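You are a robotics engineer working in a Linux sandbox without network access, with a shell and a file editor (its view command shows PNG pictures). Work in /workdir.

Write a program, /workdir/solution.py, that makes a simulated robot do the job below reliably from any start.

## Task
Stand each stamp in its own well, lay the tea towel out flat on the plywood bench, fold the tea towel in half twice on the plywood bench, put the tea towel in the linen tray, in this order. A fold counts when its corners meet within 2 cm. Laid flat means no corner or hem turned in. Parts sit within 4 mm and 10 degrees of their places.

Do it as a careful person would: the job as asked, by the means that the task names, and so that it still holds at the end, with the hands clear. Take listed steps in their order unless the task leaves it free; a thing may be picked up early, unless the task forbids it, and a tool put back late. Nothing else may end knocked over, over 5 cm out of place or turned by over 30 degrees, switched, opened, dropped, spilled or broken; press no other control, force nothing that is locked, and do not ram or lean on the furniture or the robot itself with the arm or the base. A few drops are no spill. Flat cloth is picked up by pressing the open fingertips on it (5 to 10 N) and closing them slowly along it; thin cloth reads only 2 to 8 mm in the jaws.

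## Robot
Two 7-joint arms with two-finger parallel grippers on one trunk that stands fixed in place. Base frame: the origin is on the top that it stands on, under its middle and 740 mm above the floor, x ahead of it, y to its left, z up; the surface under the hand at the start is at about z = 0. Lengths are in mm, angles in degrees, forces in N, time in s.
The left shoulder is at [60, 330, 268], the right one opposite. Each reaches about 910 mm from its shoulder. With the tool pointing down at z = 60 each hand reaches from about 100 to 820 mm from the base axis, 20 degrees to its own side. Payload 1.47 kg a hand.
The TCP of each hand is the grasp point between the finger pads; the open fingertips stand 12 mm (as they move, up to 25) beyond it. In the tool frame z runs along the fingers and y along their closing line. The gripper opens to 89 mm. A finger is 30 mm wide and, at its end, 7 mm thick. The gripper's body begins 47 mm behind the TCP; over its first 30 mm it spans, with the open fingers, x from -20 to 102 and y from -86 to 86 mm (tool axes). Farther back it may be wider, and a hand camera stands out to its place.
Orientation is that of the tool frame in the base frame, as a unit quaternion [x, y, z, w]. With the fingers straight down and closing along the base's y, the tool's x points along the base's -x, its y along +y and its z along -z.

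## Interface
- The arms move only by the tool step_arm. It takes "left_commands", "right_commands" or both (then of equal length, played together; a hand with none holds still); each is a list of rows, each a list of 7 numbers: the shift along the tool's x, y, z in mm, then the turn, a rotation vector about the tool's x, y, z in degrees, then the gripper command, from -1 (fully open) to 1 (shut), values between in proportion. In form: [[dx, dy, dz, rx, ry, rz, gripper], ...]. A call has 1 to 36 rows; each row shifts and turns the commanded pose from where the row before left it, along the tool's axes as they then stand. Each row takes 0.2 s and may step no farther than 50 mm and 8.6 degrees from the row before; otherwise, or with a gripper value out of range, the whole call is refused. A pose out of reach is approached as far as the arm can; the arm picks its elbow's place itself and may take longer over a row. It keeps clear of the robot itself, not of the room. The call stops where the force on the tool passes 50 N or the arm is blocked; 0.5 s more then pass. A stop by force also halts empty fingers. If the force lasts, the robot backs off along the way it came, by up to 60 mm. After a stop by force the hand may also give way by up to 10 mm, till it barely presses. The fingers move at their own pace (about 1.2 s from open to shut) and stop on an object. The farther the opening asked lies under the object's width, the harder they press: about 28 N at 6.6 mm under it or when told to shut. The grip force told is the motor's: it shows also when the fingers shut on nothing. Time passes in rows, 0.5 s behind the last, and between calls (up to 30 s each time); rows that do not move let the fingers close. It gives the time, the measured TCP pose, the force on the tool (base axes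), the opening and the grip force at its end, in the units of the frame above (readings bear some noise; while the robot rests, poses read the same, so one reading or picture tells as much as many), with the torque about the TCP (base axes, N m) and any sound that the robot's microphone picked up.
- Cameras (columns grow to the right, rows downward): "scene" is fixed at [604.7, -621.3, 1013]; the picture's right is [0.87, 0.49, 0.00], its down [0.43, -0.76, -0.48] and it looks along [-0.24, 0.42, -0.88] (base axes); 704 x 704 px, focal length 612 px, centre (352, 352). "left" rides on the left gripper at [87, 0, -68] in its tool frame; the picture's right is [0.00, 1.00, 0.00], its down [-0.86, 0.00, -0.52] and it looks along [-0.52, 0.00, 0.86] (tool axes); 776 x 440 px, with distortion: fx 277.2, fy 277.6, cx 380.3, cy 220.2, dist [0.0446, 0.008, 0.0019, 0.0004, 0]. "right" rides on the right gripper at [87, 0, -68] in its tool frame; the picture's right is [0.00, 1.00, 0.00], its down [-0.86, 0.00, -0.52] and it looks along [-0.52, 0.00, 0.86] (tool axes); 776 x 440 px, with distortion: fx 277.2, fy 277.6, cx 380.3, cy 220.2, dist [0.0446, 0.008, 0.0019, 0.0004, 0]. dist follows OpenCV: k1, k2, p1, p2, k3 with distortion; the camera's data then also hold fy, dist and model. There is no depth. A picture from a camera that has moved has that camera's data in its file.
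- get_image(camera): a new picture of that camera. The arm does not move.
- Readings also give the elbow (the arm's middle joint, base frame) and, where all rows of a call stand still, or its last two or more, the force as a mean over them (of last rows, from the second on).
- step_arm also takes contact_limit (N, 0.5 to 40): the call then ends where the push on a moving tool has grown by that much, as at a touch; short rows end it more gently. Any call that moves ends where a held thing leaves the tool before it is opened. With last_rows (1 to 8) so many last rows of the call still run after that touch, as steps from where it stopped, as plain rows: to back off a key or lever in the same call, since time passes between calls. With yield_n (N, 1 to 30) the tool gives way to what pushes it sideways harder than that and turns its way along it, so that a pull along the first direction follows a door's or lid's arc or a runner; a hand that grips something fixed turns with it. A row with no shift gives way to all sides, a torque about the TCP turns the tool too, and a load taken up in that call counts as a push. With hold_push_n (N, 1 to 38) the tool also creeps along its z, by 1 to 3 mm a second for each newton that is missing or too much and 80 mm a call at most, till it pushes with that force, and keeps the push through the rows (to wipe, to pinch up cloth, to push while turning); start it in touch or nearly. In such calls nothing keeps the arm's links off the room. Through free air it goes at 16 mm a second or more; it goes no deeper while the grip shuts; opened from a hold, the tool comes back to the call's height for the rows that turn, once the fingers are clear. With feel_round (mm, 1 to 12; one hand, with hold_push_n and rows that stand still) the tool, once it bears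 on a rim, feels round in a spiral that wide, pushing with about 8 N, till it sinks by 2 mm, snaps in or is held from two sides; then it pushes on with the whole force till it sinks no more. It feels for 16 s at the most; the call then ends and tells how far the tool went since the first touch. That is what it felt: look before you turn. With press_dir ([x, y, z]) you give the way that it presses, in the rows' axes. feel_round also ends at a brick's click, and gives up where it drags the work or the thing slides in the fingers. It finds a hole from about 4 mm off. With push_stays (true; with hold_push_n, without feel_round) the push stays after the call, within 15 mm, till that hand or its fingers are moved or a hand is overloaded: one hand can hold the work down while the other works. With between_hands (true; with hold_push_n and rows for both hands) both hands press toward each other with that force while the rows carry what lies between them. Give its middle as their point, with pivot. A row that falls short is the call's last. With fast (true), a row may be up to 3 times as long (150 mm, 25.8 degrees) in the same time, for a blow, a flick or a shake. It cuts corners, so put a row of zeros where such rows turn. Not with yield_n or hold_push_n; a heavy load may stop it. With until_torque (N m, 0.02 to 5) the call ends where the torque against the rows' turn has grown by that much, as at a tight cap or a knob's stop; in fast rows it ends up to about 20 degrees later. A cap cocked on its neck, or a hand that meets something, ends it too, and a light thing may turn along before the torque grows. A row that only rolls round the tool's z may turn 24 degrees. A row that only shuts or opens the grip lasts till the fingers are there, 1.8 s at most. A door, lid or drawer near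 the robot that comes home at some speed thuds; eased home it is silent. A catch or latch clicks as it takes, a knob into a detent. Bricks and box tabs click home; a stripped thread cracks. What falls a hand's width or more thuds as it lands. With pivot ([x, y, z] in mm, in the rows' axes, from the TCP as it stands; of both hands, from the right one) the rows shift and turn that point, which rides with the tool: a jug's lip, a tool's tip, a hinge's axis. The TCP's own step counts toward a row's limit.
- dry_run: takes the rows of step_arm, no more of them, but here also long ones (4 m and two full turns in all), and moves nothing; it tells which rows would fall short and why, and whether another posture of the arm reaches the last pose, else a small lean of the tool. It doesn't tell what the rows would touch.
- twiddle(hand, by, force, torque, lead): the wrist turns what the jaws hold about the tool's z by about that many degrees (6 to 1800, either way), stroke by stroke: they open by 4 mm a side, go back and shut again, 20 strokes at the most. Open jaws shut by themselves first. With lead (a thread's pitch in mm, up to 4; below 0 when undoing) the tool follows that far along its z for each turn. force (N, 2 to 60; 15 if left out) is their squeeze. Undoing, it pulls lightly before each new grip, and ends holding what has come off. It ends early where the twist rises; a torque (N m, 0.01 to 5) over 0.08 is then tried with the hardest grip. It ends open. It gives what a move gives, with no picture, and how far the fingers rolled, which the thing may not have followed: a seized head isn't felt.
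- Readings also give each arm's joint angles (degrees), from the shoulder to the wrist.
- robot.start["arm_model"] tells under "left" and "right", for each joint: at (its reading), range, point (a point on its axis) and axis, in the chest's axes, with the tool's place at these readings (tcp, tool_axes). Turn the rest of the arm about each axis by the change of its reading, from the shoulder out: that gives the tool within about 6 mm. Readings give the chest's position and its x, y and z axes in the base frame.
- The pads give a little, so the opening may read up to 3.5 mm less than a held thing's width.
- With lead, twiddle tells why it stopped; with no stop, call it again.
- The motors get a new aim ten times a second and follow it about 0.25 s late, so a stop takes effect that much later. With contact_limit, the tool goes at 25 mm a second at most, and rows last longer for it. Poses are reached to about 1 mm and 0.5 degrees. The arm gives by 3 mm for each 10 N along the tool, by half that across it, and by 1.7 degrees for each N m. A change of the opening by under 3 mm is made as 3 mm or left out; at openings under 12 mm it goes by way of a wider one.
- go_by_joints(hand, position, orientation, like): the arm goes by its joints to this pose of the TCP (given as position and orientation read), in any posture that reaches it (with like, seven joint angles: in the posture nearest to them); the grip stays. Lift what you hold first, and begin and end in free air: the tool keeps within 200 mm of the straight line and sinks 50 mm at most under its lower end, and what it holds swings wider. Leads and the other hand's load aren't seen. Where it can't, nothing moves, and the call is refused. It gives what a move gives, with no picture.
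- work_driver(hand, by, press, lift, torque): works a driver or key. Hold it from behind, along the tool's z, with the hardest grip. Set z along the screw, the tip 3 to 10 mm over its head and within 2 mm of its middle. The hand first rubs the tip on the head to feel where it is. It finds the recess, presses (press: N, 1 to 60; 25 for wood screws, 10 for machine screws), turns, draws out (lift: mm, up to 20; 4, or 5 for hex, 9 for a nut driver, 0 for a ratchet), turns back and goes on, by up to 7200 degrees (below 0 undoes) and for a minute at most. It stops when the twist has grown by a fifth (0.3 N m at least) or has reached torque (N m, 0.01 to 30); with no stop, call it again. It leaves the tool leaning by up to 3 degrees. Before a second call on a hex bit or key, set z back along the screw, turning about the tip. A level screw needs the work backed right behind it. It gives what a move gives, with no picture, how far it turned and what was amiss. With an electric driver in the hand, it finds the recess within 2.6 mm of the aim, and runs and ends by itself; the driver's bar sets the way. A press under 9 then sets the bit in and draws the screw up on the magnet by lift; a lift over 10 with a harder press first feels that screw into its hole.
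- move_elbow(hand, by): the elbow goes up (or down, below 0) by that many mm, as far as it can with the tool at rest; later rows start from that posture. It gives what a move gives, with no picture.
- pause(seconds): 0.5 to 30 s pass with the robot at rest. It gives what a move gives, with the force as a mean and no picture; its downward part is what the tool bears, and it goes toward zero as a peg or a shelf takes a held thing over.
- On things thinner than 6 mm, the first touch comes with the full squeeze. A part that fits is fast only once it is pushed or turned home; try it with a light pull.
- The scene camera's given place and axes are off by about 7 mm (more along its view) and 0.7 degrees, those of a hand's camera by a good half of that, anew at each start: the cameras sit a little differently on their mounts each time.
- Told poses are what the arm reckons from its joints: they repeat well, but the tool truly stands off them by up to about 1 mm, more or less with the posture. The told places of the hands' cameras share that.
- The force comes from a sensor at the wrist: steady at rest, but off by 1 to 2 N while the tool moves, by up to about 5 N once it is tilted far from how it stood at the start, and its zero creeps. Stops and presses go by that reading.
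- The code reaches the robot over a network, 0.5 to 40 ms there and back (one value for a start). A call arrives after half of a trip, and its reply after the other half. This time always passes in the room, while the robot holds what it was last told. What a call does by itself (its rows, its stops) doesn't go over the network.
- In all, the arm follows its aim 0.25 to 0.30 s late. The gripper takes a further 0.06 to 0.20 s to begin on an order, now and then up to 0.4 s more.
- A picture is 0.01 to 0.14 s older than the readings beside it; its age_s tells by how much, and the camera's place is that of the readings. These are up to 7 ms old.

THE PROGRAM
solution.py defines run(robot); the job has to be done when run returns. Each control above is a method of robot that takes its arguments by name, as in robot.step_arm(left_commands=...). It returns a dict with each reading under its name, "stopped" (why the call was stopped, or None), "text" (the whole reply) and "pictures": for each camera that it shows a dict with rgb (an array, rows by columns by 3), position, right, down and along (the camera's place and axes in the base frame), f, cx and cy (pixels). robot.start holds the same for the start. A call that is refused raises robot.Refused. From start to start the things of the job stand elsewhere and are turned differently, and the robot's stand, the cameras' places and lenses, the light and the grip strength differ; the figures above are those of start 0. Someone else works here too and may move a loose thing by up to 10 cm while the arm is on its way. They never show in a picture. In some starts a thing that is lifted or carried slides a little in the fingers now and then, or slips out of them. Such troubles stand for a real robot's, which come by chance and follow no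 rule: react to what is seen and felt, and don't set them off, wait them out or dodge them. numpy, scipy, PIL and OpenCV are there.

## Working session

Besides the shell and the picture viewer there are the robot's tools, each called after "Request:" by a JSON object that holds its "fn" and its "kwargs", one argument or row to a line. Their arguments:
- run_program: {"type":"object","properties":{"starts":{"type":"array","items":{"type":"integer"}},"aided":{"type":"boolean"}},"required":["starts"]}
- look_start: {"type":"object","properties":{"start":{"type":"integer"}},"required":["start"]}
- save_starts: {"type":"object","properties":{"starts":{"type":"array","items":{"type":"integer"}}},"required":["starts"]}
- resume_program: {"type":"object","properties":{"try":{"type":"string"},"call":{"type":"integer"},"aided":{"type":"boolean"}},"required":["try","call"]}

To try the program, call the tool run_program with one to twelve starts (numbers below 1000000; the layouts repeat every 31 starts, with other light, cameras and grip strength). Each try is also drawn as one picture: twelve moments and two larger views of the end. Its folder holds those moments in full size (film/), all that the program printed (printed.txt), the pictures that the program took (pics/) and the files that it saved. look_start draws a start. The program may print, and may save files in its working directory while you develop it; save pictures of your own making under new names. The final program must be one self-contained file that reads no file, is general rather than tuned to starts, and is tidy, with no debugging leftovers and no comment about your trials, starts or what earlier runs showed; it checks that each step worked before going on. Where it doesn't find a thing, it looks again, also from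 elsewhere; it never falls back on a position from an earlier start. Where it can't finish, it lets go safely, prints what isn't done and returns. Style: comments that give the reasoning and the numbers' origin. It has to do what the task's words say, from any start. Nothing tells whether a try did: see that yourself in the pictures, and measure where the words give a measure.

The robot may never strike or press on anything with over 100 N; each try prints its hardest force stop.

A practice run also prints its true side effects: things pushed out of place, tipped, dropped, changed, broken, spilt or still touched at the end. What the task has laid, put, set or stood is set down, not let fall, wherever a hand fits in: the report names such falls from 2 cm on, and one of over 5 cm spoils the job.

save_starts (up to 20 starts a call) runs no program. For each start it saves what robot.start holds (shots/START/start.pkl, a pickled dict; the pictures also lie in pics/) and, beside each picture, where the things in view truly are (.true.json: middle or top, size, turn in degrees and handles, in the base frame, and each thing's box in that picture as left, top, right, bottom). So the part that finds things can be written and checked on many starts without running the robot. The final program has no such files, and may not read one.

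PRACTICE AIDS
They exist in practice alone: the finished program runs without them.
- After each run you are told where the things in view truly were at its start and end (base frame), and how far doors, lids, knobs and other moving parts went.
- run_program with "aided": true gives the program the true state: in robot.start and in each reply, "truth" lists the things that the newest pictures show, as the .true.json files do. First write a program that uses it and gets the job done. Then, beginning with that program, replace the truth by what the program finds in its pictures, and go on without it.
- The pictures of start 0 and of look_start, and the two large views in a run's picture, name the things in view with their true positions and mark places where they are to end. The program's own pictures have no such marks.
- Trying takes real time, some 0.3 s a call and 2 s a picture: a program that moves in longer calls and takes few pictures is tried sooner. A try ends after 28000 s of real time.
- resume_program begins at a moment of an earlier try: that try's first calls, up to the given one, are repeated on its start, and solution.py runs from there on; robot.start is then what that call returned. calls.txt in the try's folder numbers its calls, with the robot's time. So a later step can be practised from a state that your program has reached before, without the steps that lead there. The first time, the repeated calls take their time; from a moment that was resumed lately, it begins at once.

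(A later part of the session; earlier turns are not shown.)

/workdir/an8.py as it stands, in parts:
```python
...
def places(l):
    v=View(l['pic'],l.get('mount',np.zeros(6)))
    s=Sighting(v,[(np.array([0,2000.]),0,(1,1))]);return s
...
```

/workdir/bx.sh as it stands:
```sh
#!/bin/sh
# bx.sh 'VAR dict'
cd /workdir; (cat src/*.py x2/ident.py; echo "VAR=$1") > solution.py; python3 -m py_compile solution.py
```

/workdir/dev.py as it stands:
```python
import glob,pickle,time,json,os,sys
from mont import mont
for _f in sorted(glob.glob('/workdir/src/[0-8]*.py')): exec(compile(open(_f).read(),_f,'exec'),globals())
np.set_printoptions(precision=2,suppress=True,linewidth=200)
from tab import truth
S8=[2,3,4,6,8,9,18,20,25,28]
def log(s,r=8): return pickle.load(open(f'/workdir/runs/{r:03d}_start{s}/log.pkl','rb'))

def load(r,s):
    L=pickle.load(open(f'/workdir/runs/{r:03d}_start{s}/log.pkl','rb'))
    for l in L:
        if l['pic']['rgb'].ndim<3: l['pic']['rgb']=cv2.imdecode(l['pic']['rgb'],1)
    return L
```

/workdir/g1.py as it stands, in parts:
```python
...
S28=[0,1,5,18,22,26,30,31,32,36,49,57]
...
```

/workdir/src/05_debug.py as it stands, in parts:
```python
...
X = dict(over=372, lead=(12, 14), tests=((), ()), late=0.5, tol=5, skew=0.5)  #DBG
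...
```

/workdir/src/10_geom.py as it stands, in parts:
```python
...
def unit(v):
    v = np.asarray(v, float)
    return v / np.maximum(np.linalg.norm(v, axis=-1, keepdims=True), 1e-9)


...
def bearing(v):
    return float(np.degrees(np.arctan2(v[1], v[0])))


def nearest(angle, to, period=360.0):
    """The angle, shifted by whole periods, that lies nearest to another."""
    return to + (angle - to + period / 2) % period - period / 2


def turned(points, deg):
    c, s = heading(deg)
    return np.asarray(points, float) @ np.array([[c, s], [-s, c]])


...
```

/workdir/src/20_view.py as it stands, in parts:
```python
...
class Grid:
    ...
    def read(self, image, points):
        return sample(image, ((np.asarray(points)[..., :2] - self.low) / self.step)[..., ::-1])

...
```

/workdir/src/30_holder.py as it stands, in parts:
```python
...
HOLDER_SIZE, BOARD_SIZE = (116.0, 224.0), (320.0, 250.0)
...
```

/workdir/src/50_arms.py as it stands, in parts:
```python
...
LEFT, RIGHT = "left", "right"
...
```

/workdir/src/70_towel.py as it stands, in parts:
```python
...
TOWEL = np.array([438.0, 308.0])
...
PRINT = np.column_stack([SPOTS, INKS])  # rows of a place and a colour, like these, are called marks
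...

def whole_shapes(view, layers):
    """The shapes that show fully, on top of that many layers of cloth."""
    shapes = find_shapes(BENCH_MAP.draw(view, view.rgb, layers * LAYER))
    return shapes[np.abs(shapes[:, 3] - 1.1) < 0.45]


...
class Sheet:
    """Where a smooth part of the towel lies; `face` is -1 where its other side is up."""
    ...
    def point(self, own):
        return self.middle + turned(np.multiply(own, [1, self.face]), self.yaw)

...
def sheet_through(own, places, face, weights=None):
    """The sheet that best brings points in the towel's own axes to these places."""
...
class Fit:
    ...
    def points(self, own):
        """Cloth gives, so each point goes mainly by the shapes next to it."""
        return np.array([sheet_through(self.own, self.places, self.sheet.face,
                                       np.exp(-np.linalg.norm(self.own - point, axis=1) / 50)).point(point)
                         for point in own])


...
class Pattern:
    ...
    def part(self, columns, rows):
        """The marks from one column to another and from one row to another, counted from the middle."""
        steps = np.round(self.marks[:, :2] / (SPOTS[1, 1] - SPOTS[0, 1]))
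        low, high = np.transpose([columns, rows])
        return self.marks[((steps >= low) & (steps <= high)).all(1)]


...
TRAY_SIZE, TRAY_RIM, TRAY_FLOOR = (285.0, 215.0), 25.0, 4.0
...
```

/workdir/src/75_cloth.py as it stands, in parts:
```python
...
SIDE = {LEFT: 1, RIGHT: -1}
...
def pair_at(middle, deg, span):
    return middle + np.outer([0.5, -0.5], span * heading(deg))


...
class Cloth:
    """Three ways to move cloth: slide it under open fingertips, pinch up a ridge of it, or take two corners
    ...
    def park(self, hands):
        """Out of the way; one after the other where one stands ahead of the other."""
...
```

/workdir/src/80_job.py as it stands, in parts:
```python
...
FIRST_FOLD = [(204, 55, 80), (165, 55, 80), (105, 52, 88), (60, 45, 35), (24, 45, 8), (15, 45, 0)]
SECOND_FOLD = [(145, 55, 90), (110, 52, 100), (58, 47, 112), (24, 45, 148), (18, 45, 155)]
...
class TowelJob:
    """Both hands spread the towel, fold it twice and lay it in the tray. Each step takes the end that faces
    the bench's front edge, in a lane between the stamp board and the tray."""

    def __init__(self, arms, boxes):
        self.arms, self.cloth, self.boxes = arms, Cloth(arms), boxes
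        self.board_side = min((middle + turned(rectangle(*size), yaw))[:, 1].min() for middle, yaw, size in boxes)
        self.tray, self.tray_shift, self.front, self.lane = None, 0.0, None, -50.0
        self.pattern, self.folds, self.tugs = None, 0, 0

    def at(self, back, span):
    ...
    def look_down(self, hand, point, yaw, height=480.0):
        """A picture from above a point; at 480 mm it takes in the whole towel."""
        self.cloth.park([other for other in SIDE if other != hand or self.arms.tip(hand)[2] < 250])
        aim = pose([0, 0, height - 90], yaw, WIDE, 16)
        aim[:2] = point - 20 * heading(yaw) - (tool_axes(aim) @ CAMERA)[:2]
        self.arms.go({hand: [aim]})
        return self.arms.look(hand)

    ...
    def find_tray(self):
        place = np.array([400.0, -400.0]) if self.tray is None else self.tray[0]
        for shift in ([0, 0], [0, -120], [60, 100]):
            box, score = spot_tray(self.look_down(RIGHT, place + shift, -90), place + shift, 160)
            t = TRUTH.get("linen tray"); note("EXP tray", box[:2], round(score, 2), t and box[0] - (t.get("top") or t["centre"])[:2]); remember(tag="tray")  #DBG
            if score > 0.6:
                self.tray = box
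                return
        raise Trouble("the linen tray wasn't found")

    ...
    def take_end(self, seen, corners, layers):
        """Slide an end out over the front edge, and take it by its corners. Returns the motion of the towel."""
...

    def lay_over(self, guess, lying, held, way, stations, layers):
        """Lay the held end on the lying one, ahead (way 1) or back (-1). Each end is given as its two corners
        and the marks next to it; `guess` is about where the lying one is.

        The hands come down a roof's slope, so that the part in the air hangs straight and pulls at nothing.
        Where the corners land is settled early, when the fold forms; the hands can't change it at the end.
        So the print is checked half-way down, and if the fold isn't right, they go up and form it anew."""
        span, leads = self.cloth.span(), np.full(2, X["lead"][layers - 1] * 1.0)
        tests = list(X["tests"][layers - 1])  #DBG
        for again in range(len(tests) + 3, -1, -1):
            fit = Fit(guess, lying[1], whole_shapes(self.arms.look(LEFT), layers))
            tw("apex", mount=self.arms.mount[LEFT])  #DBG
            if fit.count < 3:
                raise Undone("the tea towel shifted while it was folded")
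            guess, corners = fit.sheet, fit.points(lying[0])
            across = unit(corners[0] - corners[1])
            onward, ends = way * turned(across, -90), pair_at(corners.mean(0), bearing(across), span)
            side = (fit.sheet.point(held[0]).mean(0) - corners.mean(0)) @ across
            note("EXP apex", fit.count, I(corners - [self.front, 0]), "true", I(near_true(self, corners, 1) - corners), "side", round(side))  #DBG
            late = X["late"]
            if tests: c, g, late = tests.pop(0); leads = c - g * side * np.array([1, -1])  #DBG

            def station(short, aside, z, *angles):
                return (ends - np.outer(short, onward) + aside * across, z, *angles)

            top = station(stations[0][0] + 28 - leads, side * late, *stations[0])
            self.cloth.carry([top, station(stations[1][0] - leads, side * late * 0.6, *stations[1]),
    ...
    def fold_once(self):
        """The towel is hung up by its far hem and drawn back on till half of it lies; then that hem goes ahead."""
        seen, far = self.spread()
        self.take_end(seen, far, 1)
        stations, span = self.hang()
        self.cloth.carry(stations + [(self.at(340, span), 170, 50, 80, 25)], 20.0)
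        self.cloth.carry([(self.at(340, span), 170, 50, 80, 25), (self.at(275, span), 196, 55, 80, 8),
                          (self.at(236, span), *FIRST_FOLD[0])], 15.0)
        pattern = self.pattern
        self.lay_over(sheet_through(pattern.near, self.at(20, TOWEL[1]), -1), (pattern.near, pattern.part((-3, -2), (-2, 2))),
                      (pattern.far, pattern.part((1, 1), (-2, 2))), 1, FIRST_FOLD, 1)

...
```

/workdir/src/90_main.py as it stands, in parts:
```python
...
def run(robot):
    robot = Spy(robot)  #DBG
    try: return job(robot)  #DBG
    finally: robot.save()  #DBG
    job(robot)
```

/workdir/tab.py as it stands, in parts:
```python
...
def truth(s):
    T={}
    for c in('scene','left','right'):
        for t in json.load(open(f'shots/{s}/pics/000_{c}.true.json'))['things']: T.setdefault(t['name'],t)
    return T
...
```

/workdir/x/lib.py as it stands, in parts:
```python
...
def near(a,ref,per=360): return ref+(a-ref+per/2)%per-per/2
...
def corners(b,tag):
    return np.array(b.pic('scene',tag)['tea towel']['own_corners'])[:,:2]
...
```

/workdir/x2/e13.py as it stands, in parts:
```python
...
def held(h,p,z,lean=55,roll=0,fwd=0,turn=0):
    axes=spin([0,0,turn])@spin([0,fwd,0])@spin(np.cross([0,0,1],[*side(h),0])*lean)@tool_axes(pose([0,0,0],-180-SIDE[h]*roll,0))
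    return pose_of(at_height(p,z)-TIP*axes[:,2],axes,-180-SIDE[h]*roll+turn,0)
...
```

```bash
        place = self.at(back, 0)[0]
        for _ in range(4):
            seen = self.look(place[0], layers)
            fit = search(marks, seen.shapes, (1,))
            if fit is None or fit.count < 0.6 * len(marks):
                raise Undone("the tea towel doesn't lie folded")
            point, turn = fit.sheet.point(middle), nearest(yaw - fit.sheet.yaw, 0)
            if abs(turn) < 15 and not seen.overhangs and np.abs(point - place).max() < 30:
                return seen, fit
            # The two fingertips stand along the longer side, or the cloth wrinkles round them.
            self.cloth.slide({RIGHT: point}, nearest(-90 - turn, easy_yaw(RIGHT, place) - turn / 2, 180), 80.0, layers,
                             [[*place - point, 0]] + [[0, 0, turn / 2]] * 2, seen.shapes)
        raise Trouble("the tea towel couldn't be turned")

    def fold_again(self):
        """After a quarter turn the first fold lies to the right, and the far end goes back onto the near one."""
        seen, fit = self.set_square(2)
        pattern, far, near = self.pattern, seen.box_end(1), seen.box_end(-1)
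        uppers = fit.points(pattern.far[::-1])
        say("EXP F1seen", I(seen.box[2]), "upper-outline", I(uppers - [far[0], near[0]]), "lengths", I(np.linalg.norm(uppers - [far[1], near[1]], axis=1)), I(np.linalg.norm(pattern.far - pattern.near, axis=1)[::-1] / 2))  #DBG
        # Both ends are counted from the first fold; then the corners, which may differ, meet on average.
        far[0] = far[1] + unit(far[0] - far[1]) * TOWEL[0] / 2
        shift = [(fit.sheet.own(near[1]) - pattern.sides[0])[0], 0]
        lying = np.array([pattern.far[0], pattern.sides[0]]) + shift
        motion = self.take_end(seen, far, 2)
        span = self.cloth.span() - 3
        self.cloth.carry([(self.cloth.tips(), 20, 55), (self.at(-10, span), 60, 55, 30), (self.at(25, span), 105, 55, 65),
                          (self.at(88, span), *SECOND_FOLD[0])], 15.0)
        guess = Sheet(motion.point(fit.sheet.middle) + [15, 0], fit.sheet.yaw + motion.yaw, 1)
        self.lay_over(guess, (lying, pattern.part((1, 3), (1, 2))),
                      (np.array([pattern.near[1], pattern.sides[1]]), pattern.part((-3, -1), (-1, -1))), -1, SECOND_FOLD, 2)

    # ---- into the tray

    def put_in_tray(self):
        """The packet hangs from its open end, so its layers can't slip apart. Its lower end is set
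        into the near end of the tray, and the rest is laid along it."""
        seen, _ = self.set_square(4)
        say("EXP F2seen", I(seen.box[2]), gaps())  #DBG
        self.put_tray_back()
        self.take_end(seen, seen.box_end(1), 4)
        tips, span, length = self.cloth.tips(), self.cloth.span() - 2, TOWEL[0] / 2 - 9
        middle, yaw, _ = self.tray
        top, end = length + TRAY_RIM + 18, length - 115

        def over(ahead, z, lean, roll, tilt=None):
            tilt = 25 * ramp(middle[0] + ahead, 330, 200) if tilt is None else tilt  # room for the elbows
            return pair_at(middle + turned([ahead, 8], yaw), yaw + 90, span), z, lean, roll, tilt, yaw

        stretch = -22 * ramp(np.linalg.norm(over(end, 0, 0, 0)[0][0] - SHOULDER[LEFT]), 780, 900)
        self.cloth.carry([(tips, 20, 55), (tips - [25, 0], 70, 55, 24), (tips - [85, 0], 150, 55, 48),
                          (tips - [130, 0], top, 55, 60), over(-118, top, 50, 60)], 22.0)
        for h in SIDE: picture(self.arms, h); tw("overtray", mount=self.arms.mount[h], tray=self.tray)  #DBG
        self.cloth.carry([over(-112, length + 12, 50, 60), over(-85, length - 12, 50, 60), over(end - 130, length * 0.66, 50, 60),
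                          over(end - 60, 70, 45, 30, stretch * 0.7), over(end - 12, 32, 40, 0, stretch)], 14.0)
        self.cloth.carry([over(end, 15, 40, 0, stretch)], 5.0, contact_limit=4)
        snap(self.arms, "laid", "scene"); note("EXP laid", gaps())  #DBG
        self.cloth.drop_corners(26)
        self.look_down(RIGHT, middle, -90, 400); tw("T", top=0, tray=self.tray); report(self, "T", heading(yaw), heading(yaw + 90))  #DBG

    def run(self):
        """Returns what isn't done, or None."""
        steps, fault = [self.fold_once, self.fold_again, self.put_in_tray], None
        for _ in range(X.get("rounds", 8)):
            try:
                while self.folds < len(steps):
                    steps[self.folds]()
                    self.folds += 1
                return None
            except Trouble as trouble:
                say("TROUBLE", self.folds, str(trouble)[:120]); snap(self.arms, "trouble", "scene")  #DBG
                fault = str(trouble)
                self.folds *= not isinstance(trouble, Undone)
                self.cloth.give_up_hold(self.at(290, 0)[0] if self.front else None)
        return fault
E
cat > src/90_main.py <<'E'


def job(robot):
    arms = Arms(robot)
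    X.update(VAR.get(ident(robot), {}))  #DBG
    arms.go({hand: [PARKED[hand]] for hand in PARKED})
    stamps = StampJob(arms)
    if X.get("stamps"):
        stamps.run()
    else:
        stamps.find_holder()
    towel = TowelJob(arms, [stamps.board, stamps.holder.box])
    if not X.get("stamps"): towel.board_side = min(towel.board_side, min((t.get('centre') or t['top'])[1] for n, t in TRUTH.items() if n.endswith(' stamp')) - 25)
    say("END", towel.run(), arms.now["time"])
    towel.cloth.park(SIDE)


def run(robot):
    robot = Spy(robot)  #DBG
    try: return job(robot)  #DBG
    finally: robot.save()  #DBG
    job(robot)
E
python3 - <<'E'
p='/workdir/src/70_towel.py';s=open(p).read()
s=s.replace('''class Pattern:''','''def overshoot(sheet, end, shapes, onward):
    """By how much the two corners of an end (corners, marks) will lie beyond their places on a sheet,
    going by a row of its shapes; None if that doesn't show."""
    corners, marks = end
    own, places = pairs_of(sheet, marks, shapes, 40)
    overshoot.more = len(own), I(np.median(places - sheet.point(own), 0) @ np.array([onward, turned(onward, 90)]).T) if len(own) else 0  #DBG
    if len(own) < 2:
        return None
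    line = corners[0] - corners[1]
    share = (own - corners[1]) @ line / (line @ line)
    rows = np.vstack([np.column_stack([share, 1 - share]), [0.03, -0.03]])  # the last row steadies a short line
    return np.linalg.lstsq(rows, [*(places - sheet.point(own)) @ onward, 0], rcond=None)[0]


class Pattern:''')
open(p,'w').write(s)
p='/workdir/src/05_debug.py';s=open(p).read()
import re
s=re.sub(r'X = dict\(bite.*\n','X = dict(over=372, lead=(12, 14), tests=((), ()), late=0.5, tol=5, skew=0.5)  #DBG\n',s)
s+='''def I(a): return str(np.int32(np.round(a)).tolist()).replace(" ", "")  #DBG
def own4(): return np.array(TRUTH["tea towel"]["own_corners"] if "tea towel" in TRUTH else np.zeros((4, 3)), float)  #DBG
def arcs(job):  #DBG
    c = own4(); d = c[:, 0] - job.front; c[:, 0] = np.where((d > -3) & (c[:, 2] < 0), np.hypot(d, c[:, 2] - 1), d); return c  #DBG
def near_true(job, points, low=0):  #DBG
    c = arcs(job) + [job.front, 0, 0]; c[:, 0] += 999 * low * (c[:, 2] > 40); return np.array([c[np.linalg.norm(c[:, :2] - p, axis=1).argmin(), :2] for p in points])  #DBG
def order(job, far, near): c = own4(); X["order"] = [np.linalg.norm(c[:, :2] - p, axis=1).argmin() for p in (near[0], far[0], far[1], near[1])]  #DBG
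def jaws(arms):  #DBG
    for h in (LEFT, RIGHT): j = (own4() - arms.tip(h)) @ tool_axes(arms.pose(h)); note("EXP jaws", h[0], arms.width(h), I(j[np.linalg.norm(j, axis=1) < 70]))  #DBG
def report(job, tag, u, v):  #DBG
    c = (arcs(job) if tag == "F1" else own4())[X["order"]]; c = np.column_stack([c[:, :2] @ np.array([u, v]).T, c[:, 2]])  #DBG
    if tag == "F1": say("EXP F1 left", I(c[1] - c[0]), "right", I(c[2] - c[3]))  #DBG
    else: say("EXP", tag, "D", I(c[0] - c[1]), "A", I(c[2] - c[1]), "B", I(c[3] - c[1]), "MAX", gaps() and max(gaps()))  #DBG
'''
open(p,'w').write(s)
E
./bx.sh '{}' && python3 g3.py | head -8
```

```text
0 0.91 23.0 flat inf lack [2, 5, 99, 99] False -19 [[5, 0], None]
0 1.0 8.0 flat 5.4 lack [1, 3, 5, 0] False -15 [[3, 1], [2, 1]]
1 1.0 7.0 flat 6.5 lack [-1, 5, 6, 1] False -13 [[5, 2], [1, 1]]
5 0.85 27.0 flat inf lack [0, 4, 99, 99] False -16 [[6, 3], None]
5 1.0 8.0 flat 6.9 lack [0, 3, 6, 6] True 0 [[3, 1], [4, 3]]
18 1.0 5.0 flat 5.2 lack [0, 4, 5, 0] False -15 [[2, 3], [0, 3]]
22 1.0 6.0 flat 6.3 lack [0, 6, 4, 2] False -14 [[6, 3], [1, 3]]
26 1.0 7.0 flat 7.0 lack [0, 7, 6, 2] False -11 [[3, 1], [1, 2]]
```

```bash
cd /workdir && cat > f5.py <<'E'
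from fake import *
import traceback
V='-p' in sys.argv
G['say']=G['note']=(print if V else lambda *a:None)
W={}
def shapes_of(sheet,marks): return np.column_stack([sheet.point(marks[:,:2]),marks[:,2],np.ones(len(marks))*1.1])
class Seen:
    def __init__(s):
        s.shapes=W['shapes'].copy();s.places=s.shapes[:,:2];s.known=np.ones(len(s.places),bool);s.shares=s.shapes[:,3];c=W['out'];s.overhangs=c[:,0].max()>W['F']-8
        m,_,y=cv2.minAreaRect(np.float32(c));y=nearest(y,0,90);s.box=np.array(m),y,np.ptp(turned(c,-y),axis=0)
    def box_end(s,a): c=W['out'];c=c[np.argsort(-a*c[:,0])[:2]];return c[np.argsort(-c[:,1])]
    def hem(s,col): return s.box_end(1 if s.places[5*col,0]>s.places[17,0] else -1)
    def flatness(s): W['n']+=1;return 99 if W['n']<3 else 3
def put(sheet,marks,low,high): W['shapes']=shapes_of(sheet,marks);W['out']=sheet.point(np.array([low,[low[0],high[1]],high,[high[0],low[1]]],float))
sl=Cloth.slide
def slide(s,points,yaw,opening,layers,legs,marks):
    X['name']='slide%d'%layers;sl(s,points,yaw,opening,layers,legs,marks);m=np.mean(list(points.values()),0);d=np.sum(legs,0)
    W['shapes'][:,:2]=m+d[:2]+turned(W['shapes'][:,:2]-m,d[2]);W['out']=m+d[:2]+turned(W['out']-m,d[2])
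Cloth.slide=slide
TowelJob.look=lambda s,ahead=390.,layers=1:(s.look_down(LEFT,np.array([ahead,s.lane]),-270,480 if layers==1 else 430),Seen())[1]
def ft(s): s.look_down(RIGHT,W['tray'][0],-90);s.tray=(W['tray'][0]+[0,s.tray_shift],*W['tray'][1:])
TowelJob.find_tray=ft
A.look=lambda s,h:None;A.force=lambda s,h:np.zeros(3)
G['whole_shapes']=lambda v,l:W['shapes'];G['snap']=lambda a,tag,c:tw_(tag);G['picture']=G['jaws']=G['order']=G['report']=lambda *a:None
lo=TowelJob.lay_over
def lay(s,guess,lying,held,way,st,layers):
    X['name']='lay%d'%layers;P=s.pattern;g=Sheet(guess.middle+[5,12],guess.yaw+2,guess.face);top=sheet_through(held[0],g.point(lying[0]),1)
    W['shapes']=np.vstack([shapes_of(g,lying[1]),shapes_of(top,held[1])]);lo(s,guess,lying,held,way,st,layers)
    if layers==1: put(top,P.part((1,3),(-2,2)),[0,-154],[219,154])
    else: put(top,P.part((-3,-1),(-2,-1)),[-219,-154],[0,0])
    X['name']='after%d'%layers
TowelJob.lay_over=lay
def tw_(tag,**k):
    if tag=='low': X['name']='low';put(Sheet([W['F']+15-219,W['T'].lane],2,-1),PRINT,-TOWEL/2,TOWEL/2)
    if tag=='held': X['name']='held'
    if tag=='overtray': X['name']='tray'
G['tw']=tw_
st=A.step
def step(s,paths,**o):
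    st(s,paths,**o)
    for h in paths: E.append(s.k[h].elbow*[1,SIDE[h],1])
A.step=step
for s in (range(31) if sys.argv[1]=='all' else map(int,sys.argv[1].split(','))):
    E=[];t=truth(s);b=np.array(t['stamp board']['centre'][:2]);a=A();tr=t['linen tray'];X['name']='start'
    T=TowelJob(a,[(b,0.0,BOARD_SIZE),(b-[70,0],0.0,HOLDER_SIZE)]);W.update(T=T,n=0,F=b[0]+199,tray=(np.array((tr.get('top') or tr['centre'])[:2]),nearest(tr['yaw']+90,0,180),TRAY_SIZE));T.front=W['F']
    put(Sheet([W['F']-25-219,-70],6,1),PRINT,-TOWEL/2,TOWEL/2);X['rounds']=1
    print('start',s);r=T.run();T.cloth.park(SIDE);print('   ',r,'lane',int(T.lane),'shift',round(T.tray_shift),'rows',a.rowsn,'elbow x min',int(np.min(E,0)[0]),'y max',int(np.max(E,0)[1]),'wall',b[1]+355)
E
time python3 f5.py 0 -p 2>&1 | cut -c1-250
```

```text
start 0
flat? 99 35 False None [-605,-605,-605,-605]
EXP hover 25 25 35
EXP out 20 20 [[0,0],[0,0]] true [[-636,-104],[-636,204]]
EXP hold [4.0, 4.0]
EXP hold [4.0, 4.0]
EXP hold [4.0, 4.0]
flat? 3 35 True None [-605,-605,-605,-605]
EXP draw back 42
EXP hover 35 35 35
flat? 3 35 False None [-605,-605,-605,-605]
EXP hover 25 25 35
EXP out 20 20 [[0,0],[0,0]] true [[-636,-104],[-636,204]]
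EXP hold [4.0, 4.0]
EXP hold [4.0, 4.0]
EXP hold [4.0, 4.0]
EXP hold [4.0, 4.0]
EXP apex 10 [[-21,124],[-10,-184]] true [[-584,-124],[-595,184]] side 0
EXP hold [4.0, 4.0]
EXP lay [12,12] 0.5 side 0 over [0,0] (5, '[0,0]') low 10 [[0,0],[0,0]]
EXP hold [4.0, 4.0]
EXP laid None
EXP hover 15 15 15
EXP F1seen [308,219] upper-outline [[0,0],[0,0]] lengths [219,219] [219,219]
EXP hover 15 15 15
EXP out 12 12 [[0,0],[0,0]] true [[-638,-59],[-638,160]]
EXP hold [4.0, 4.0]
EXP hold [4.0, 4.0]
EXP apex 6 [[-263,66],[-255,-153]] true [[-342,-66],[-350,153]] side -219
EXP hold [4.0, 4.0]
EXP lay [14,14] 0.5 side -219 over [0,0] (3, '[0,0]') low 6 [[0,0],[0,0]]
EXP hold [4.0, 4.0]
EXP laid None
EXP hover 6 6 6
EXP F2seen [219,154] None
EXP hover 6 6 6
EXP out 4 4 [[0,0],[0,0]] true [[-643,-27],[-643,127]]
EXP hold [4.0, 4.0]
EXP hold [4.0, 4.0]
EXP hold [4.0, 4.0]
EXP hold [4.0, 4.0]
EXP laid None
    None lane -50 shift 0 rows 2170 elbow x min -62 y max 520 wall 660.0
real	0m14.597s
user	0m14.685s
sys	0m0.118s
```

```bash
cd /workdir && python3 - <<'E'
p='src/80_job.py';s=open(p).read()
s=s.replace('def lay_over(self, guess, lying, held, way, stations, layers):','def lay_over(self, guess, lying, held, side, stations, layers):')
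s=s.replace('''        """Lay the held end on the lying one, ahead (way 1) or back (-1). Each end is given as its two corners
        and the marks next to it; `guess` is about where the lying one is.
''','''        """Lay the held end on the lying one: ahead in the first fold, back in the second. Each end is given as
        its two corners and the marks next to it; `guess` is about where the lying one is. Where the cloth isn't
        true, the held end stands to the left of the other by `side`, and is eased over on the way.
''')
s=s.replace('''            onward, ends = way * turned(across, -90), pair_at(corners.mean(0), bearing(across), span)
            side = (fit.sheet.point(held[0]).mean(0) - corners.mean(0)) @ across
''','''            onward, ends = turned(across, -90 if layers == 1 else 90), pair_at(corners.mean(0), bearing(across), span)
''')
s=s.replace('''        pattern = self.pattern
        self.lay_over(sheet_through''','''        pattern = self.pattern
        side = (pattern.far - pattern.near).mean(0) @ unit(np.subtract(*pattern.near))
        self.lay_over(sheet_through''').replace('(-2, 2))), 1, FIRST_FOLD, 1)','(-2, 2))), side, FIRST_FOLD, 1)')
s=s.replace('''        motion = self.take_end(seen, far, 2)
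''','''        side = (far[1] - near[1]) @ unit(np.subtract(*fit.points(lying)))
        motion = self.take_end(seen, far, 2)
''').replace('(-1, -1))), -1, SECOND_FOLD, 2)','(-1, -1))), side, SECOND_FOLD, 2)')
open(p,'w').write(s)
E
./bx.sh '{}'; (python3 f5.py 0,1,2,3,4,5,6,7,8,9,10,11,12,13,14,15 > v/o1.txt 2>&1 &  python3 f5.py 16,17,18,19,20,21,22,23,24,25,26,27,28,29,30 > v/o2.txt 2>&1; wait); cat v/o1.txt v/o2.txt | cut -c1-230
```

```text
start 0
   BAD lay2 {'right': ([382, -126, 47, -47, 37, 28], [2, 0], [-59, 8, 70, 152, 70, 39, -174], [132, -355, 555])}
    None lane -50 shift 0 rows 2154 elbow x min -62 y max 520 wall 660.0
start 1
    None lane 3 shift 0 rows 2163 elbow x min -35 y max 495 wall 710.0
start 2
    None lane -18 shift 0 rows 2270 elbow x min -99 y max 508 wall 660.0
start 3
   BAD slide4 {'left': ([455, -76, 316, -270, 0, 0], [19, 4], [174, -49, -88, 72, -49, 103, -14], [285, 300, 460])}
    None lane -115 shift 0 rows 2167 elbow x min -57 y max 555 wall 560.0
start 4
   BAD slide4 {'right': ([682, -135, 72, -180, 0, -54], [10, 2], [-174, -44, 174, 86, 65, 66, -36], [303, -309, 438])}
   BAD slide4 {'right': ([682, -135, -18, -180, 0, -54], [8, 2], [-174, -56, 174, 82, 69, 63, -42], [331, -306, 387])}
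   BAD slide4 {'right': ([682, -127, -18, -180, 0, -54], [5, 1], [-174, -57, 174, 80, 70, 65, -42], [333, -306, 383])}
    None lane -65 shift 0 rows 2273 elbow x min -34 y max 513 wall 610.0
start 5
   BAD lay2 {'right': ([382, -126, 47, -47, 37, 28], [2, 0], [-59, 8, 70, 152, 70, 39, -174], [132, -355, 555])}
    None lane -50 shift 0 rows 2149 elbow x min -69 y max 520 wall 660.0
start 6
   BAD lay2 {'left': ([310, 26, 30, -329, 26, -37], [28, 7], [109, -10, -69, 155, 78, 21, -174], [118, 347, 559])}
    None lane -65 shift 0 rows 2276 elbow x min -79 y max 534 wall 610.0
start 7
   BAD tray {'left': ([560, -427, 31, -175, 22, 39], [37, 1], [56, 87, 4, 21, 0, 26, 49], [217, 80, 227]), 'right': ([467, -532, 123, -131, 39, -31], [2, 0], [-174, -76, 89, 89, 82, 139, -141], [349, -352, 335])}
   BAD tray {'left': ([572, -426, 14, -175, 22, 39], [61, 2], [57, 87, 5, 21, 0, 26, 48], [216, 79, 227])}
   BAD tray {'left': ([570, -436, 21, -175, 22, 39], [64, 2], [58, 87, 4, 21, 0, 26, 50], [212, 77, 227])}
   BAD tray {'left': ([557, -412, 48, -175, 22, 39], [5, 0], [54, 86, 5, 23, 0, 25, 48], [227, 86, 232])}
   BAD tray {'left': ([555, -409, 122, -175, 22, 39], [2, 0], [53, 81, 8, 20, -2, 34, 50], [228, 85, 257])}
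   BAD tray {'left': ([466, -30, 241, -211, -7, -14], [51, 23], [74, 83, -127, 36, 74, 126, -22], [174, 62, 331])}
    None lane -115 shift 0 rows 2187 elbow x min -35 y max 531 wall 560.0
start 8
   BAD slide4 {'right': ([682, -135, 72, -180, 0, -54], [10, 2], [-174, -44, 174, 86, 65, 66, -36], [303, -309, 438])}
   BAD slide4 {'right': ([682, -135, -18, -180, 0, -54], [8, 2], [-174, -56, 174, 82, 69, 63, -42], [331, -306, 387])}
   BAD slide4 {'right': ([682, -127, -18, -180, 0, -54], [5, 1], [-174, -57, 174, 80, 70, 65, -42], [333, -306, 383])}
   BAD held {'right': ([322, -339, 252, -155, 38, -36], [0, 0], [-174, 48, 136, 152, 20, 76, -67], [-128, -385, 491])}
   BAD held {'right': ([293, -367, 253, -158, 37, -36], [0, 0], [-174, 56, 130, 151, 10, 79, -61], [-160, -393, 457])}
   BAD tray {'right': ([347, -390, 168, -154, 41, -30], [0, 0], [-160, 45, 113, 154, 9, 59, -76], [-106, -440, 488])}
   BAD tray {'left': ([527, -362, 15, -203, 10, 39], [70, 7], [-131, -91, 173, 20, 45, 55, 4], [257, 114, 210])}
   BAD tray {'left': ([522, -370, 21, -203, 10, 39], [79, 9], [-131, -90, 174, 20, 44, 57, 6], [256, 113, 213])}
   BAD tray {'left': ([528, -342, 55, -203, 10, 39], [5, 1], [-126, -86, 130, 20, 89, 66, 0], [267, 116, 254])}
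   BAD tray {'left': ([528, -342, 125, -203, 10, 39], [4, 1], [-126, -80, 127, 20, 90, 72, 3], [268, 118, 285])}
   BAD tray {'left': ([447, 2, 244, -224, 9, 6], [5, 0], [-84, -90, 53, 108, 90, 125, -54], [76, 34, 297])}
    None lane -65 shift 0 rows 2295 elbow x min -160 y max 513 wall 610.0
start 9
   BAD slide4 {'right': ([682, -135, 72, -180, 0, -54], [10, 2], [-174, -44, 174, 86, 65, 66, -36], [303, -309, 438])}
   BAD slide4 {'right': ([682, -135, -18, -180, 0, -54], [8, 2], [-174, -56, 174, 82, 69, 63, -42], [331, -306, 387])}
   BAD slide4 {'right': ([682, -127, -18, -180, 0, -54], [5, 1], [-174, -57, 174, 80, 70, 65, -42], [333, -306, 383])}
    None lane -65 shift 0 rows 2282 elbow x min -34 y max 513 wall 610.0
start 10
   BAD slide4 {'left': ([455, -76, 316, -270, 0, 0], [19, 4], [174, -49, -88, 72, -49, 103, -14], [285, 300, 460])}
    None lane -115 shift 0 rows 2298 elbow x min -57 y max 555 wall 560.0
start 11
   BAD slide4 {'right': ([682, -135, 72, -180, 0, -54], [10, 2], [-174, -44, 174, 86, 65, 66, -36], [303, -309, 438])}
   BAD slide4 {'right': ([682, -135, -18, -180, 0, -54], [8, 2], [-174, -56, 174, 82, 69, 63, -42], [331, -306, 387])}
   BAD slide4 {'right': ([682, -127, -18, -180, 0, -54], [5, 1], [-174, -57, 174, 80, 70, 65, -42], [333, -306, 383])}
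    None lane -65 shift 0 rows 2154 elbow x min -34 y max 513 wall 610.0
start 12
   BAD lay2 {'left': ([310, 26, 30, -329, 26, -37], [28, 7], [109, -10, -69, 155, 78, 21, -174], [118, 347, 559])}
    None lane -65 shift 0 rows 2162 elbow x min -90 y max 534 wall 610.0
start 13
   BAD slide4 {'right': ([682, -135, 72, -180, 0, -54], [10, 2], [-174, -44, 174, 86, 65, 66, -36], [303, -309, 438])}
   BAD slide4 {'right': ([682, -135, -18, -180, 0, -54], [8, 2], [-174, -56, 174, 82, 69, 63, -42], [331, -306, 387])}
   BAD slide4 {'right': ([682, -127, -18, -180, 0, -54], [5, 1], [-174, -57, 174, 80, 70, 65, -42], [333, -306, 383])}
    None lane -65 shift 0 rows 2274 elbow x min -34 y max 513 wall 610.0
start 14
    None lane -18 shift 0 rows 2274 elbow x min -34 y max 493 wall 660.0
start 15
   BAD slide4 {'right': ([682, -135, 72, -180, 0, -54], [10, 2], [-174, -44, 174, 86, 65, 66, -36], [303, -309, 438])}
   BAD slide4 {'right': ([682, -135, -18, -180, 0, -54], [8, 2], [-174, -56, 174, 82, 69, 63, -42], [331, -306, 387])}
   BAD slide4 {'right': ([682, -127, -18, -180, 0, -54], [5, 1], [-174, -57, 174, 80, 70, 65, -42], [333, -306, 383])}
    None lane -65 shift 0 rows 2162 elbow x min -34 y max 513 wall 610.0
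start 16
   BAD slide4 {'right': ([682, -135, 72, -180, 0, -54], [10, 2], [-174, -44, 174, 86, 65, 66, -36], [303, -309, 438])}
   BAD slide4 {'right': ([682, -135, -18, -180, 0, -54], [8, 2], [-174, -56, 174, 82, 69, 63, -42], [331, -306, 387])}
   BAD slide4 {'right': ([682, -127, -18, -180, 0, -54], [5, 1], [-174, -57, 174, 80, 70, 65, -42], [333, -306, 383])}
    None lane -65 shift 0 rows 2158 elbow x min -34 y max 513 wall 610.0
start 17
   BAD tray {'left': ([520, -429, 31, -181, 21, 39], [4, 0], [55, 86, 8, 25, 3, 24, 40], [220, 81, 233])}
   BAD tray {'left': ([532, -429, 14, -181, 21, 39], [36, 3], [56, 90, 12, 20, 0, 27, 40], [211, 79, 213])}
   BAD tray {'left': ([530, -438, 21, -181, 21, 39], [55, 4], [58, 90, 11, 20, 0, 27, 42], [203, 75, 213])}
   BAD tray {'left': ([520, -413, 49, -181, 21, 39], [8, 1], [59, 87, -14, 20, 33, 31, 33], [220, 82, 228])}
   BAD tray {'left': ([451, -30, 242, -213, -8, -14], [57, 12], [91, 92, -127, 70, 77, 127, -36], [94, 35, 289])}
    None lane -115 shift 0 rows 2186 elbow x min -35 y max 531 wall 560.0
start 18
   BAD lay2 {'left': ([320, 52, 40, -320, 33, -33], [9, 5], [74, -3, -42, 156, 84, 34, -174], [99, 320, 562])}
   BAD tray {'right': ([325, -417, 295, -104, 13, 0], [0, 0], [5, -42, -25, 135, -2, 84, -88], [-100, -367, 515])}
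    None lane -39 shift 0 rows 2150 elbow x min -96 y max 528 wall 710.0
start 19
    None lane -42 shift 0 rows 2153 elbow x min -62 y max 518 wall 660.0
start 20
   BAD slide4 {'right': ([682, -135, 72, -180, 0, -54], [10, 2], [-174, -44, 174, 86, 65, 66, -36], [303, -309, 438])}
   BAD slide4 {'right': ([682, -135, -18, -180, 0, -54], [8, 2], [-174, -56, 174, 82, 69, 63, -42], [331, -306, 387])}
   BAD slide4 {'right': ([682, -127, -18, -180, 0, -54], [5, 1], [-174, -57, 174, 80, 70, 65, -42], [333, -306, 383])}
   BAD held {'right': ([293, -331, 253, -150, 37, -36], [0, 0], [-173, 51, 136, 152, 16, 81, -67], [-139, -387, 481])}
   BAD tray {'right': ([325, -339, 198, -146, 41, -30], [0, 0], [-168, 44, 129, 156, 16, 68, -79], [-112, -405, 498])}
    None lane -65 shift 0 rows 2299 elbow x min -139 y max 513 wall 610.0
start 21
   BAD slide4 {'right': ([682, -135, 72, -180, 0, -54], [10, 2], [-174, -44, 174, 86, 65, 66, -36], [303, -309, 438])}
   BAD slide4 {'right': ([682, -135, -18, -180, 0, -54], [8, 2], [-174, -56, 174, 82, 69, 63, -42], [331, -306, 387])}
   BAD slide4 {'right': ([682, -127, -18, -180, 0, -54], [5, 1], [-174, -57, 174, 80, 70, 65, -42], [333, -306, 383])}
    None lane -65 shift 0 rows 2152 elbow x min -63 y max 513 wall 610.0
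start 22
    None lane -37 shift 0 rows 2151 elbow x min -80 y max 501 wall 710.0
start 23
   BAD slide4 {'left': ([455, -76, 316, -270, 0, 0], [19, 4], [174, -49, -88, 72, -49, 103, -14], [285, 300, 460])}
    None lane -115 shift 0 rows 2167 elbow x min -57 y max 555 wall 560.0
start 24
   BAD slide4 {'right': ([682, -135, 72, -180, 0, -54], [10, 2], [-174, -44, 174, 86, 65, 66, -36], [303, -309, 438])}
   BAD slide4 {'right': ([682, -135, -18, -180, 0, -54], [8, 2], [-174, -56, 174, 82, 69, 63, -42], [331, -306, 387])}
   BAD slide4 {'right': ([682, -127, -18, -180, 0, -54], [5, 1], [-174, -57, 174, 80, 70, 65, -42], [333, -306, 383])}
   BAD held {'right': ([338, -569, 253, -104, 37, -36], [18, 5], [-174, -65, 85, 79, 39, 142, -174], [327, -354, 395])}
   BAD tray {'right': ([366, -552, 198, -100, 41, -30], [3, 0], [-174, -61, 95, 83, 43, 134, -174], [325, -354, 400])}
    None lane -65 shift 0 rows 2168 elbow x min -34 y max 513 wall 610.0
start 25
   BAD slide4 {'left': ([455, -76, 316, -270, 0, 0], [19, 4], [174, -49, -88, 72, -49, 103, -14], [285, 300, 460])}
    None lane -115 shift 0 rows 2308 elbow x min -84 y max 555 wall 560.0
start 26
   BAD lay2 {'right': ([382, -126, 47, -47, 37, 28], [2, 0], [-59, 8, 70, 152, 70, 39, -174], [132, -355, 555])}
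    None lane -50 shift 0 rows 2151 elbow x min -62 y max 520 wall 660.0
start 27
   BAD held {'right': ([346, -284, 252, -153, 41, -31], [0, 0], [-173, 51, 147, 158, 28, 65, -66], [-136, -378, 486])}
   BAD held {'right': ([320, -317, 253, -156, 41, -31], [0, 0], [-173, 60, 139, 159, 16, 68, -59], [-170, -388, 446])}
   BAD tray {'right': ([366, -337, 178, -155, 41, -30], [0, 0], [-161, 45, 124, 159, 18, 53, -73], [-102, -430, 496])}
   BAD tray {'left': ([554, -316, 15, -204, 6, 40], [4, 0], [-134, -81, 174, 27, 49, 57, -3], [274, 123, 257])}
   BAD tray {'left': ([550, -324, 21, -204, 6, 40], [85, 9], [-136, -90, 174, 20, 45, 64, 4], [274, 130, 213])}
   BAD tray {'left': ([558, -297, 55, -204, 6, 40], [2, 0], [-132, -84, 136, 20, 84, 72, -2], [285, 135, 256])}
   BAD tray {'left': ([558, -297, 107, -204, 6, 40], [2, 0], [-131, -80, 130, 20, 88, 77, 0], [286, 137, 280])}
   BAD tray {'left': ([464, 3, 241, -224, 9, 5], [33, 7], [-84, -90, 54, 101, 89, 122, -54], [75, 34, 296])}
    None lane 32 shift 0 rows 2163 elbow x min -170 y max 507 wall 710.0
start 28
   BAD lay2 {'left': ([373, 26, 44, -316, 35, -31], [10, 1], [-45, 25, 76, 147, 76, 15, -174], [193, 393, 526])}
    None lane -65 shift 0 rows 2300 elbow x min -61 y max 525 wall 610.0
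start 29
    None lane -18 shift 0 rows 2283 elbow x min -52 y max 508 wall 660.0
start 30
    None lane -50 shift 0 rows 2153 elbow x min -34 y max 507 wall 660.0
```

```bash
cd /workdir && python3 - <<'E'
import pickle,numpy as np
from g1 import S28
for s in (0,5,18,22,31,57):
    L=pickle.load(open(f'runs/028_start{s}/log.pkl','rb'));print(s)
    for h in ('left','right'):
        print('  ',h[0],' '.join('%s:%d/%d/%d'%((l.get('tag') or '-')[:3],*l['now'][h+'_joint angles'][:3]) for l in L[-24:] if l['cam']!='right'))
E
grep -h "short\|trouble" runs/028_start*/notes.txt | cut -c1-260 | head -20; python3 -c "
import pickle;m=pickle.load(open('/workdir/shots/0/start.pkl','rb'))['arm_model'];print(m['left']);print(m['right']['range'])"
```

```text
0
   l bac:-8/-17/19 bac:-6/-23/19 ape:-6/-19/17 lai:1/36/13 F1:0/23/11 F1:55/-8/-13 out:49/39/-12 bes:18/50/-11 ape:22/22/-9 lai:-46/48/64 F2:-78/45/97 F2:-110/-1/146 out:-118/-47/147 bes:-142/-56/147 lai:-95/-60/147
   r bac:-35/-17/24 bac:-35/-23/22 ape:-34/-19/21 lai:-17/38/16 F1:-20/26/15 F1:-7/-26/-7 out:-7/-26/-7 bes:-7/49/7 ape:-17/21/18 lai:-88/57/68 F2:-109/64/97 F2:-145/35/145 out:-145/35/145 bes:-150/-56/143 lai:-161/-58/118
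5
   l ove:-36/-28/47 S:29/-9/8 out:20/35/8 bes:-14/52/24 han:-36/6/45 bac:-36/-22/45 bac:-32/-32/41 ape:-13/-21/22 lai:-2/36/13 F1:-4/23/11 F1:54/-9/-13 out:49/38/-13 bes:19/51/-12 ape:21/22/-9 lai:-55/48/64 F2:-76/48/86 tro:-126/-45/175
   r ove:-40/-26/35 S:0/-27/-12 out:15/28/3 bes:-16/51/13 han:-32/5/26 bac:-34/-17/24 bac:-35/-26/23 ape:-32/-21/20 lai:-15/35/19 F1:-18/22/18 F1:-7/-26/-7 out:-7/-26/-7 bes:-7/49/8 ape:-17/21/19 lai:-80/59/63 F2:-99/66/85 tro:-145/36/145
18
   l ove:-14/-34/28 S:26/-11/10 out:17/27/12 bes:-13/44/20 han:-25/-6/27 bac:-22/-32/31 bac:-19/-41/28 ape:4/-32/5 lai:6/29/2 F1:4/15/-1 F1:24/-17/15 out:26/32/16 bes:-2/44/14 ape:-10/15/25 lai:-37/36/47 F2:-35/2/39 tro:-96/-80/86
   r ove:-30/-36/27 S:-6/-26/-7 out:10/22/10 bes:-16/43/12 han:-26/-5/18 bac:-29/-29/19 bac:-29/-37/17 ape:-28/-32/16 lai:-17/28/22 F1:-21/14/19 F1:-14/-26/-1 out:-14/-26/-1 bes:-9/42/10 ape:-17/13/19 lai:88/-44/-96 F2:46/-59/-64 tro:-28/-26/7
22
   l bac:-43/-9/47 bac:-40/-18/45 ape:-24/-11/28 lai:-2/43/16 F1:-4/31/14 F1:17/-2/15 out:27/43/9 bes:-4/59/15 ape:-15/33/30 lai:-53/45/73 F2:-83/41/99 F2:-117/-8/145 out:-124/-54/144 bes:-148/-64/145 lai:-114/-69/146
   r bac:-37/-7/31 bac:-39/-15/32 ape:-37/-11/30 lai:-15/44/17 F1:-18/33/16 F1:-3/-27/-10 out:-3/-27/-10 bes:-6/57/10 ape:-16/30/22 lai:-71/58/65 F2:-91/60/91 F2:-147/34/146 out:-147/34/146 bes:-152/-64/142 lai:-77/36/48
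31
   l bac:-19/-18/30 bac:-16/-27/28 ape:-7/-19/18 lai:2/35/11 F1:0/21/9 F1:55/-8/-14 out:50/39/-13 bes:2/50/9 ape:-3/23/19 lai:-46/47/65 F2:-83/47/100 F2:-111/-1/146 out:-118/-47/147 bes:-142/-57/146 lai:-95/-60/145
   r bac:-42/-18/30 bac:-43/-27/29 ape:-26/-18/14 lai:-10/38/9 F1:-13/26/7 F1:0/-27/-12 out:0/-27/-12 bes:-3/48/1 ape:-8/20/9 lai:-91/60/69 F2:-112/68/97 F2:-144/36/144 out:-144/36/144 bes:-151/-57/142 lai:-162/-58/118
57
   l bac:-29/-21/41 bac:-24/-31/37 ape:0/-19/12 lai:6/38/5 F1:4/25/2 F1:30/-7/9 out:33/41/8 bes:2/50/11 ape:-6/23/23 lai:-51/47/65 F2:-87/49/101 F2:-106/-2/142 out:-117/-51/145 bes:-142/-56/147 lai:-99/-62/147
   r bac:-56/-21/41 bac:-53/-30/36 ape:-13/-18/0 lai:-2/33/0 F1:-4/21/-2 F1:7/-28/-18 out:7/-28/-18 bes:2/49/-7 ape:0/20/-1 lai:-89/56/68 F2:-114/66/99 F2:-146/34/145 out:-146/34/145 bes:-151/-56/142 lai:-76/39/44
     short time: 87.1 left_position: [297.8, 112.1, 57.6] left_orientation: [0.707, 0.707, -0.001, 0.0] left_force: [-0.1, -0.1, -0.2] left_torque: [0.0, -0.01, -0.01] left_gripper_width: 29.7 left_gripper_force
     short time: 346.8 left_position: [405.3, -37.3, 101.5] left_orientation: [0.999, -0.051, 0.002, 0.001] left_force: [-0.1, -0.2, 0.5] left_torque: [0.02, -0.03, 0.01] left_gripper_width: 80.0 left_gripper_fo
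EXP trouble T the left arm fell short
  TRUTH trouble (0.27, 22.0, [[523, -120, 1], [505, -118, 1], [516, -123, 10], [513, -128, 2]])
     short time: 175.6 left_position: [239.6, 72.6, 52.9] left_orientation: [1.0, 0.001, 0.001, -0.001] left_force: [0.0, 0.1, -0.2] left_torque: [-0.01, 0.02, 0.0] left_gripper_width: 50.0 left_gripper_force: 0
     short time: 438.4 left_position: [404.0, -30.7, 93.3] left_orientation: [0.999, -0.035, 0.001, 0.003] left_force: [0.1, -0.1, 0.0] left_torque: [0.05, 0.03, -0.01] left_gripper_width: 80.0 left_gripper_forc
EXP trouble T the left arm fell short
  TRUTH trouble (0.27, 23.0, [[512, -116, 1], [502, -112, 3], [518, -125, 4], [506, -119, 6]])
     short time: 465.0 left_position: [407.0, -33.9, 57.8] left_orientation: [0.998, 0.0, 0.052, -0.036] left_force: [0.2, 0.6, -0.5] left_torque: [-0.06, 0.01, -0.03] left_gripper_width: 79.7 left_gripper_force
EXP trouble T the left arm fell short
  TRUTH trouble (0.27, 26.0, [[324, 73, 2], [323, 62, 3], [333, 79, 1], [334, 60, 8]])
     short time: 425.0 left_position: [412.2, -68.2, 51.6] left_orientation: [-0.705, 0.709, 0.006, 0.006] left_force: [-0.8, -0.5, -1.0] left_torque: [0.08, -0.12, 0.0] left_gripper_width: 79.6 left_gripper_for
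{'at': [-28.58, -17.34, 8.94, 129.48, 2.9, 67.68, 158.8], 'range': [[-175.0, 175.0], [-116.0, 118.0], [-175.0, 175.0], [-3.0, 181.0], [-175.0, 175.0], [-95.0, 178.0], [-175.0, 175.0]], 'point': [[60.0, 330.0, 0.0], [60.0, 330.0, 0.0], [-16.7, 288.2, 279.7], [30.7, 304.7, 295.2], [355.0, 426.0, 236.7], [355.0, 426.0, 236.7], [426.0, 453.3, 139.8]], 'axis': [[0.0, 0.0, -1.0], [-0.4784, 0.8781, 0.0], [0.2617, 0.1426, -0.9545], [-0.3424, 0.9384, 0.0463], [-0.8629, -0.3335, 0.3797], [-0.3607, 0.9327, -0.0005], [-0.0004, 0.0004, 1.0]], 'slides': [False, False, False, False, False, False, False], 'tcp': [426.0, 453.3, -10.0], 'tool_axes': [[-1.0, 0.001, -0.0004], [0.001, 1.0, -0.0004], [0.0004, -0.0004, -1.0]]}
[[-175.0, 175.0], [-116.0, 118.0], [-175.0, 175.0], [-3.0, 181.0], [-175.0, 175.0], [-95.0, 178.0], [-175.0, 175.0]]
```

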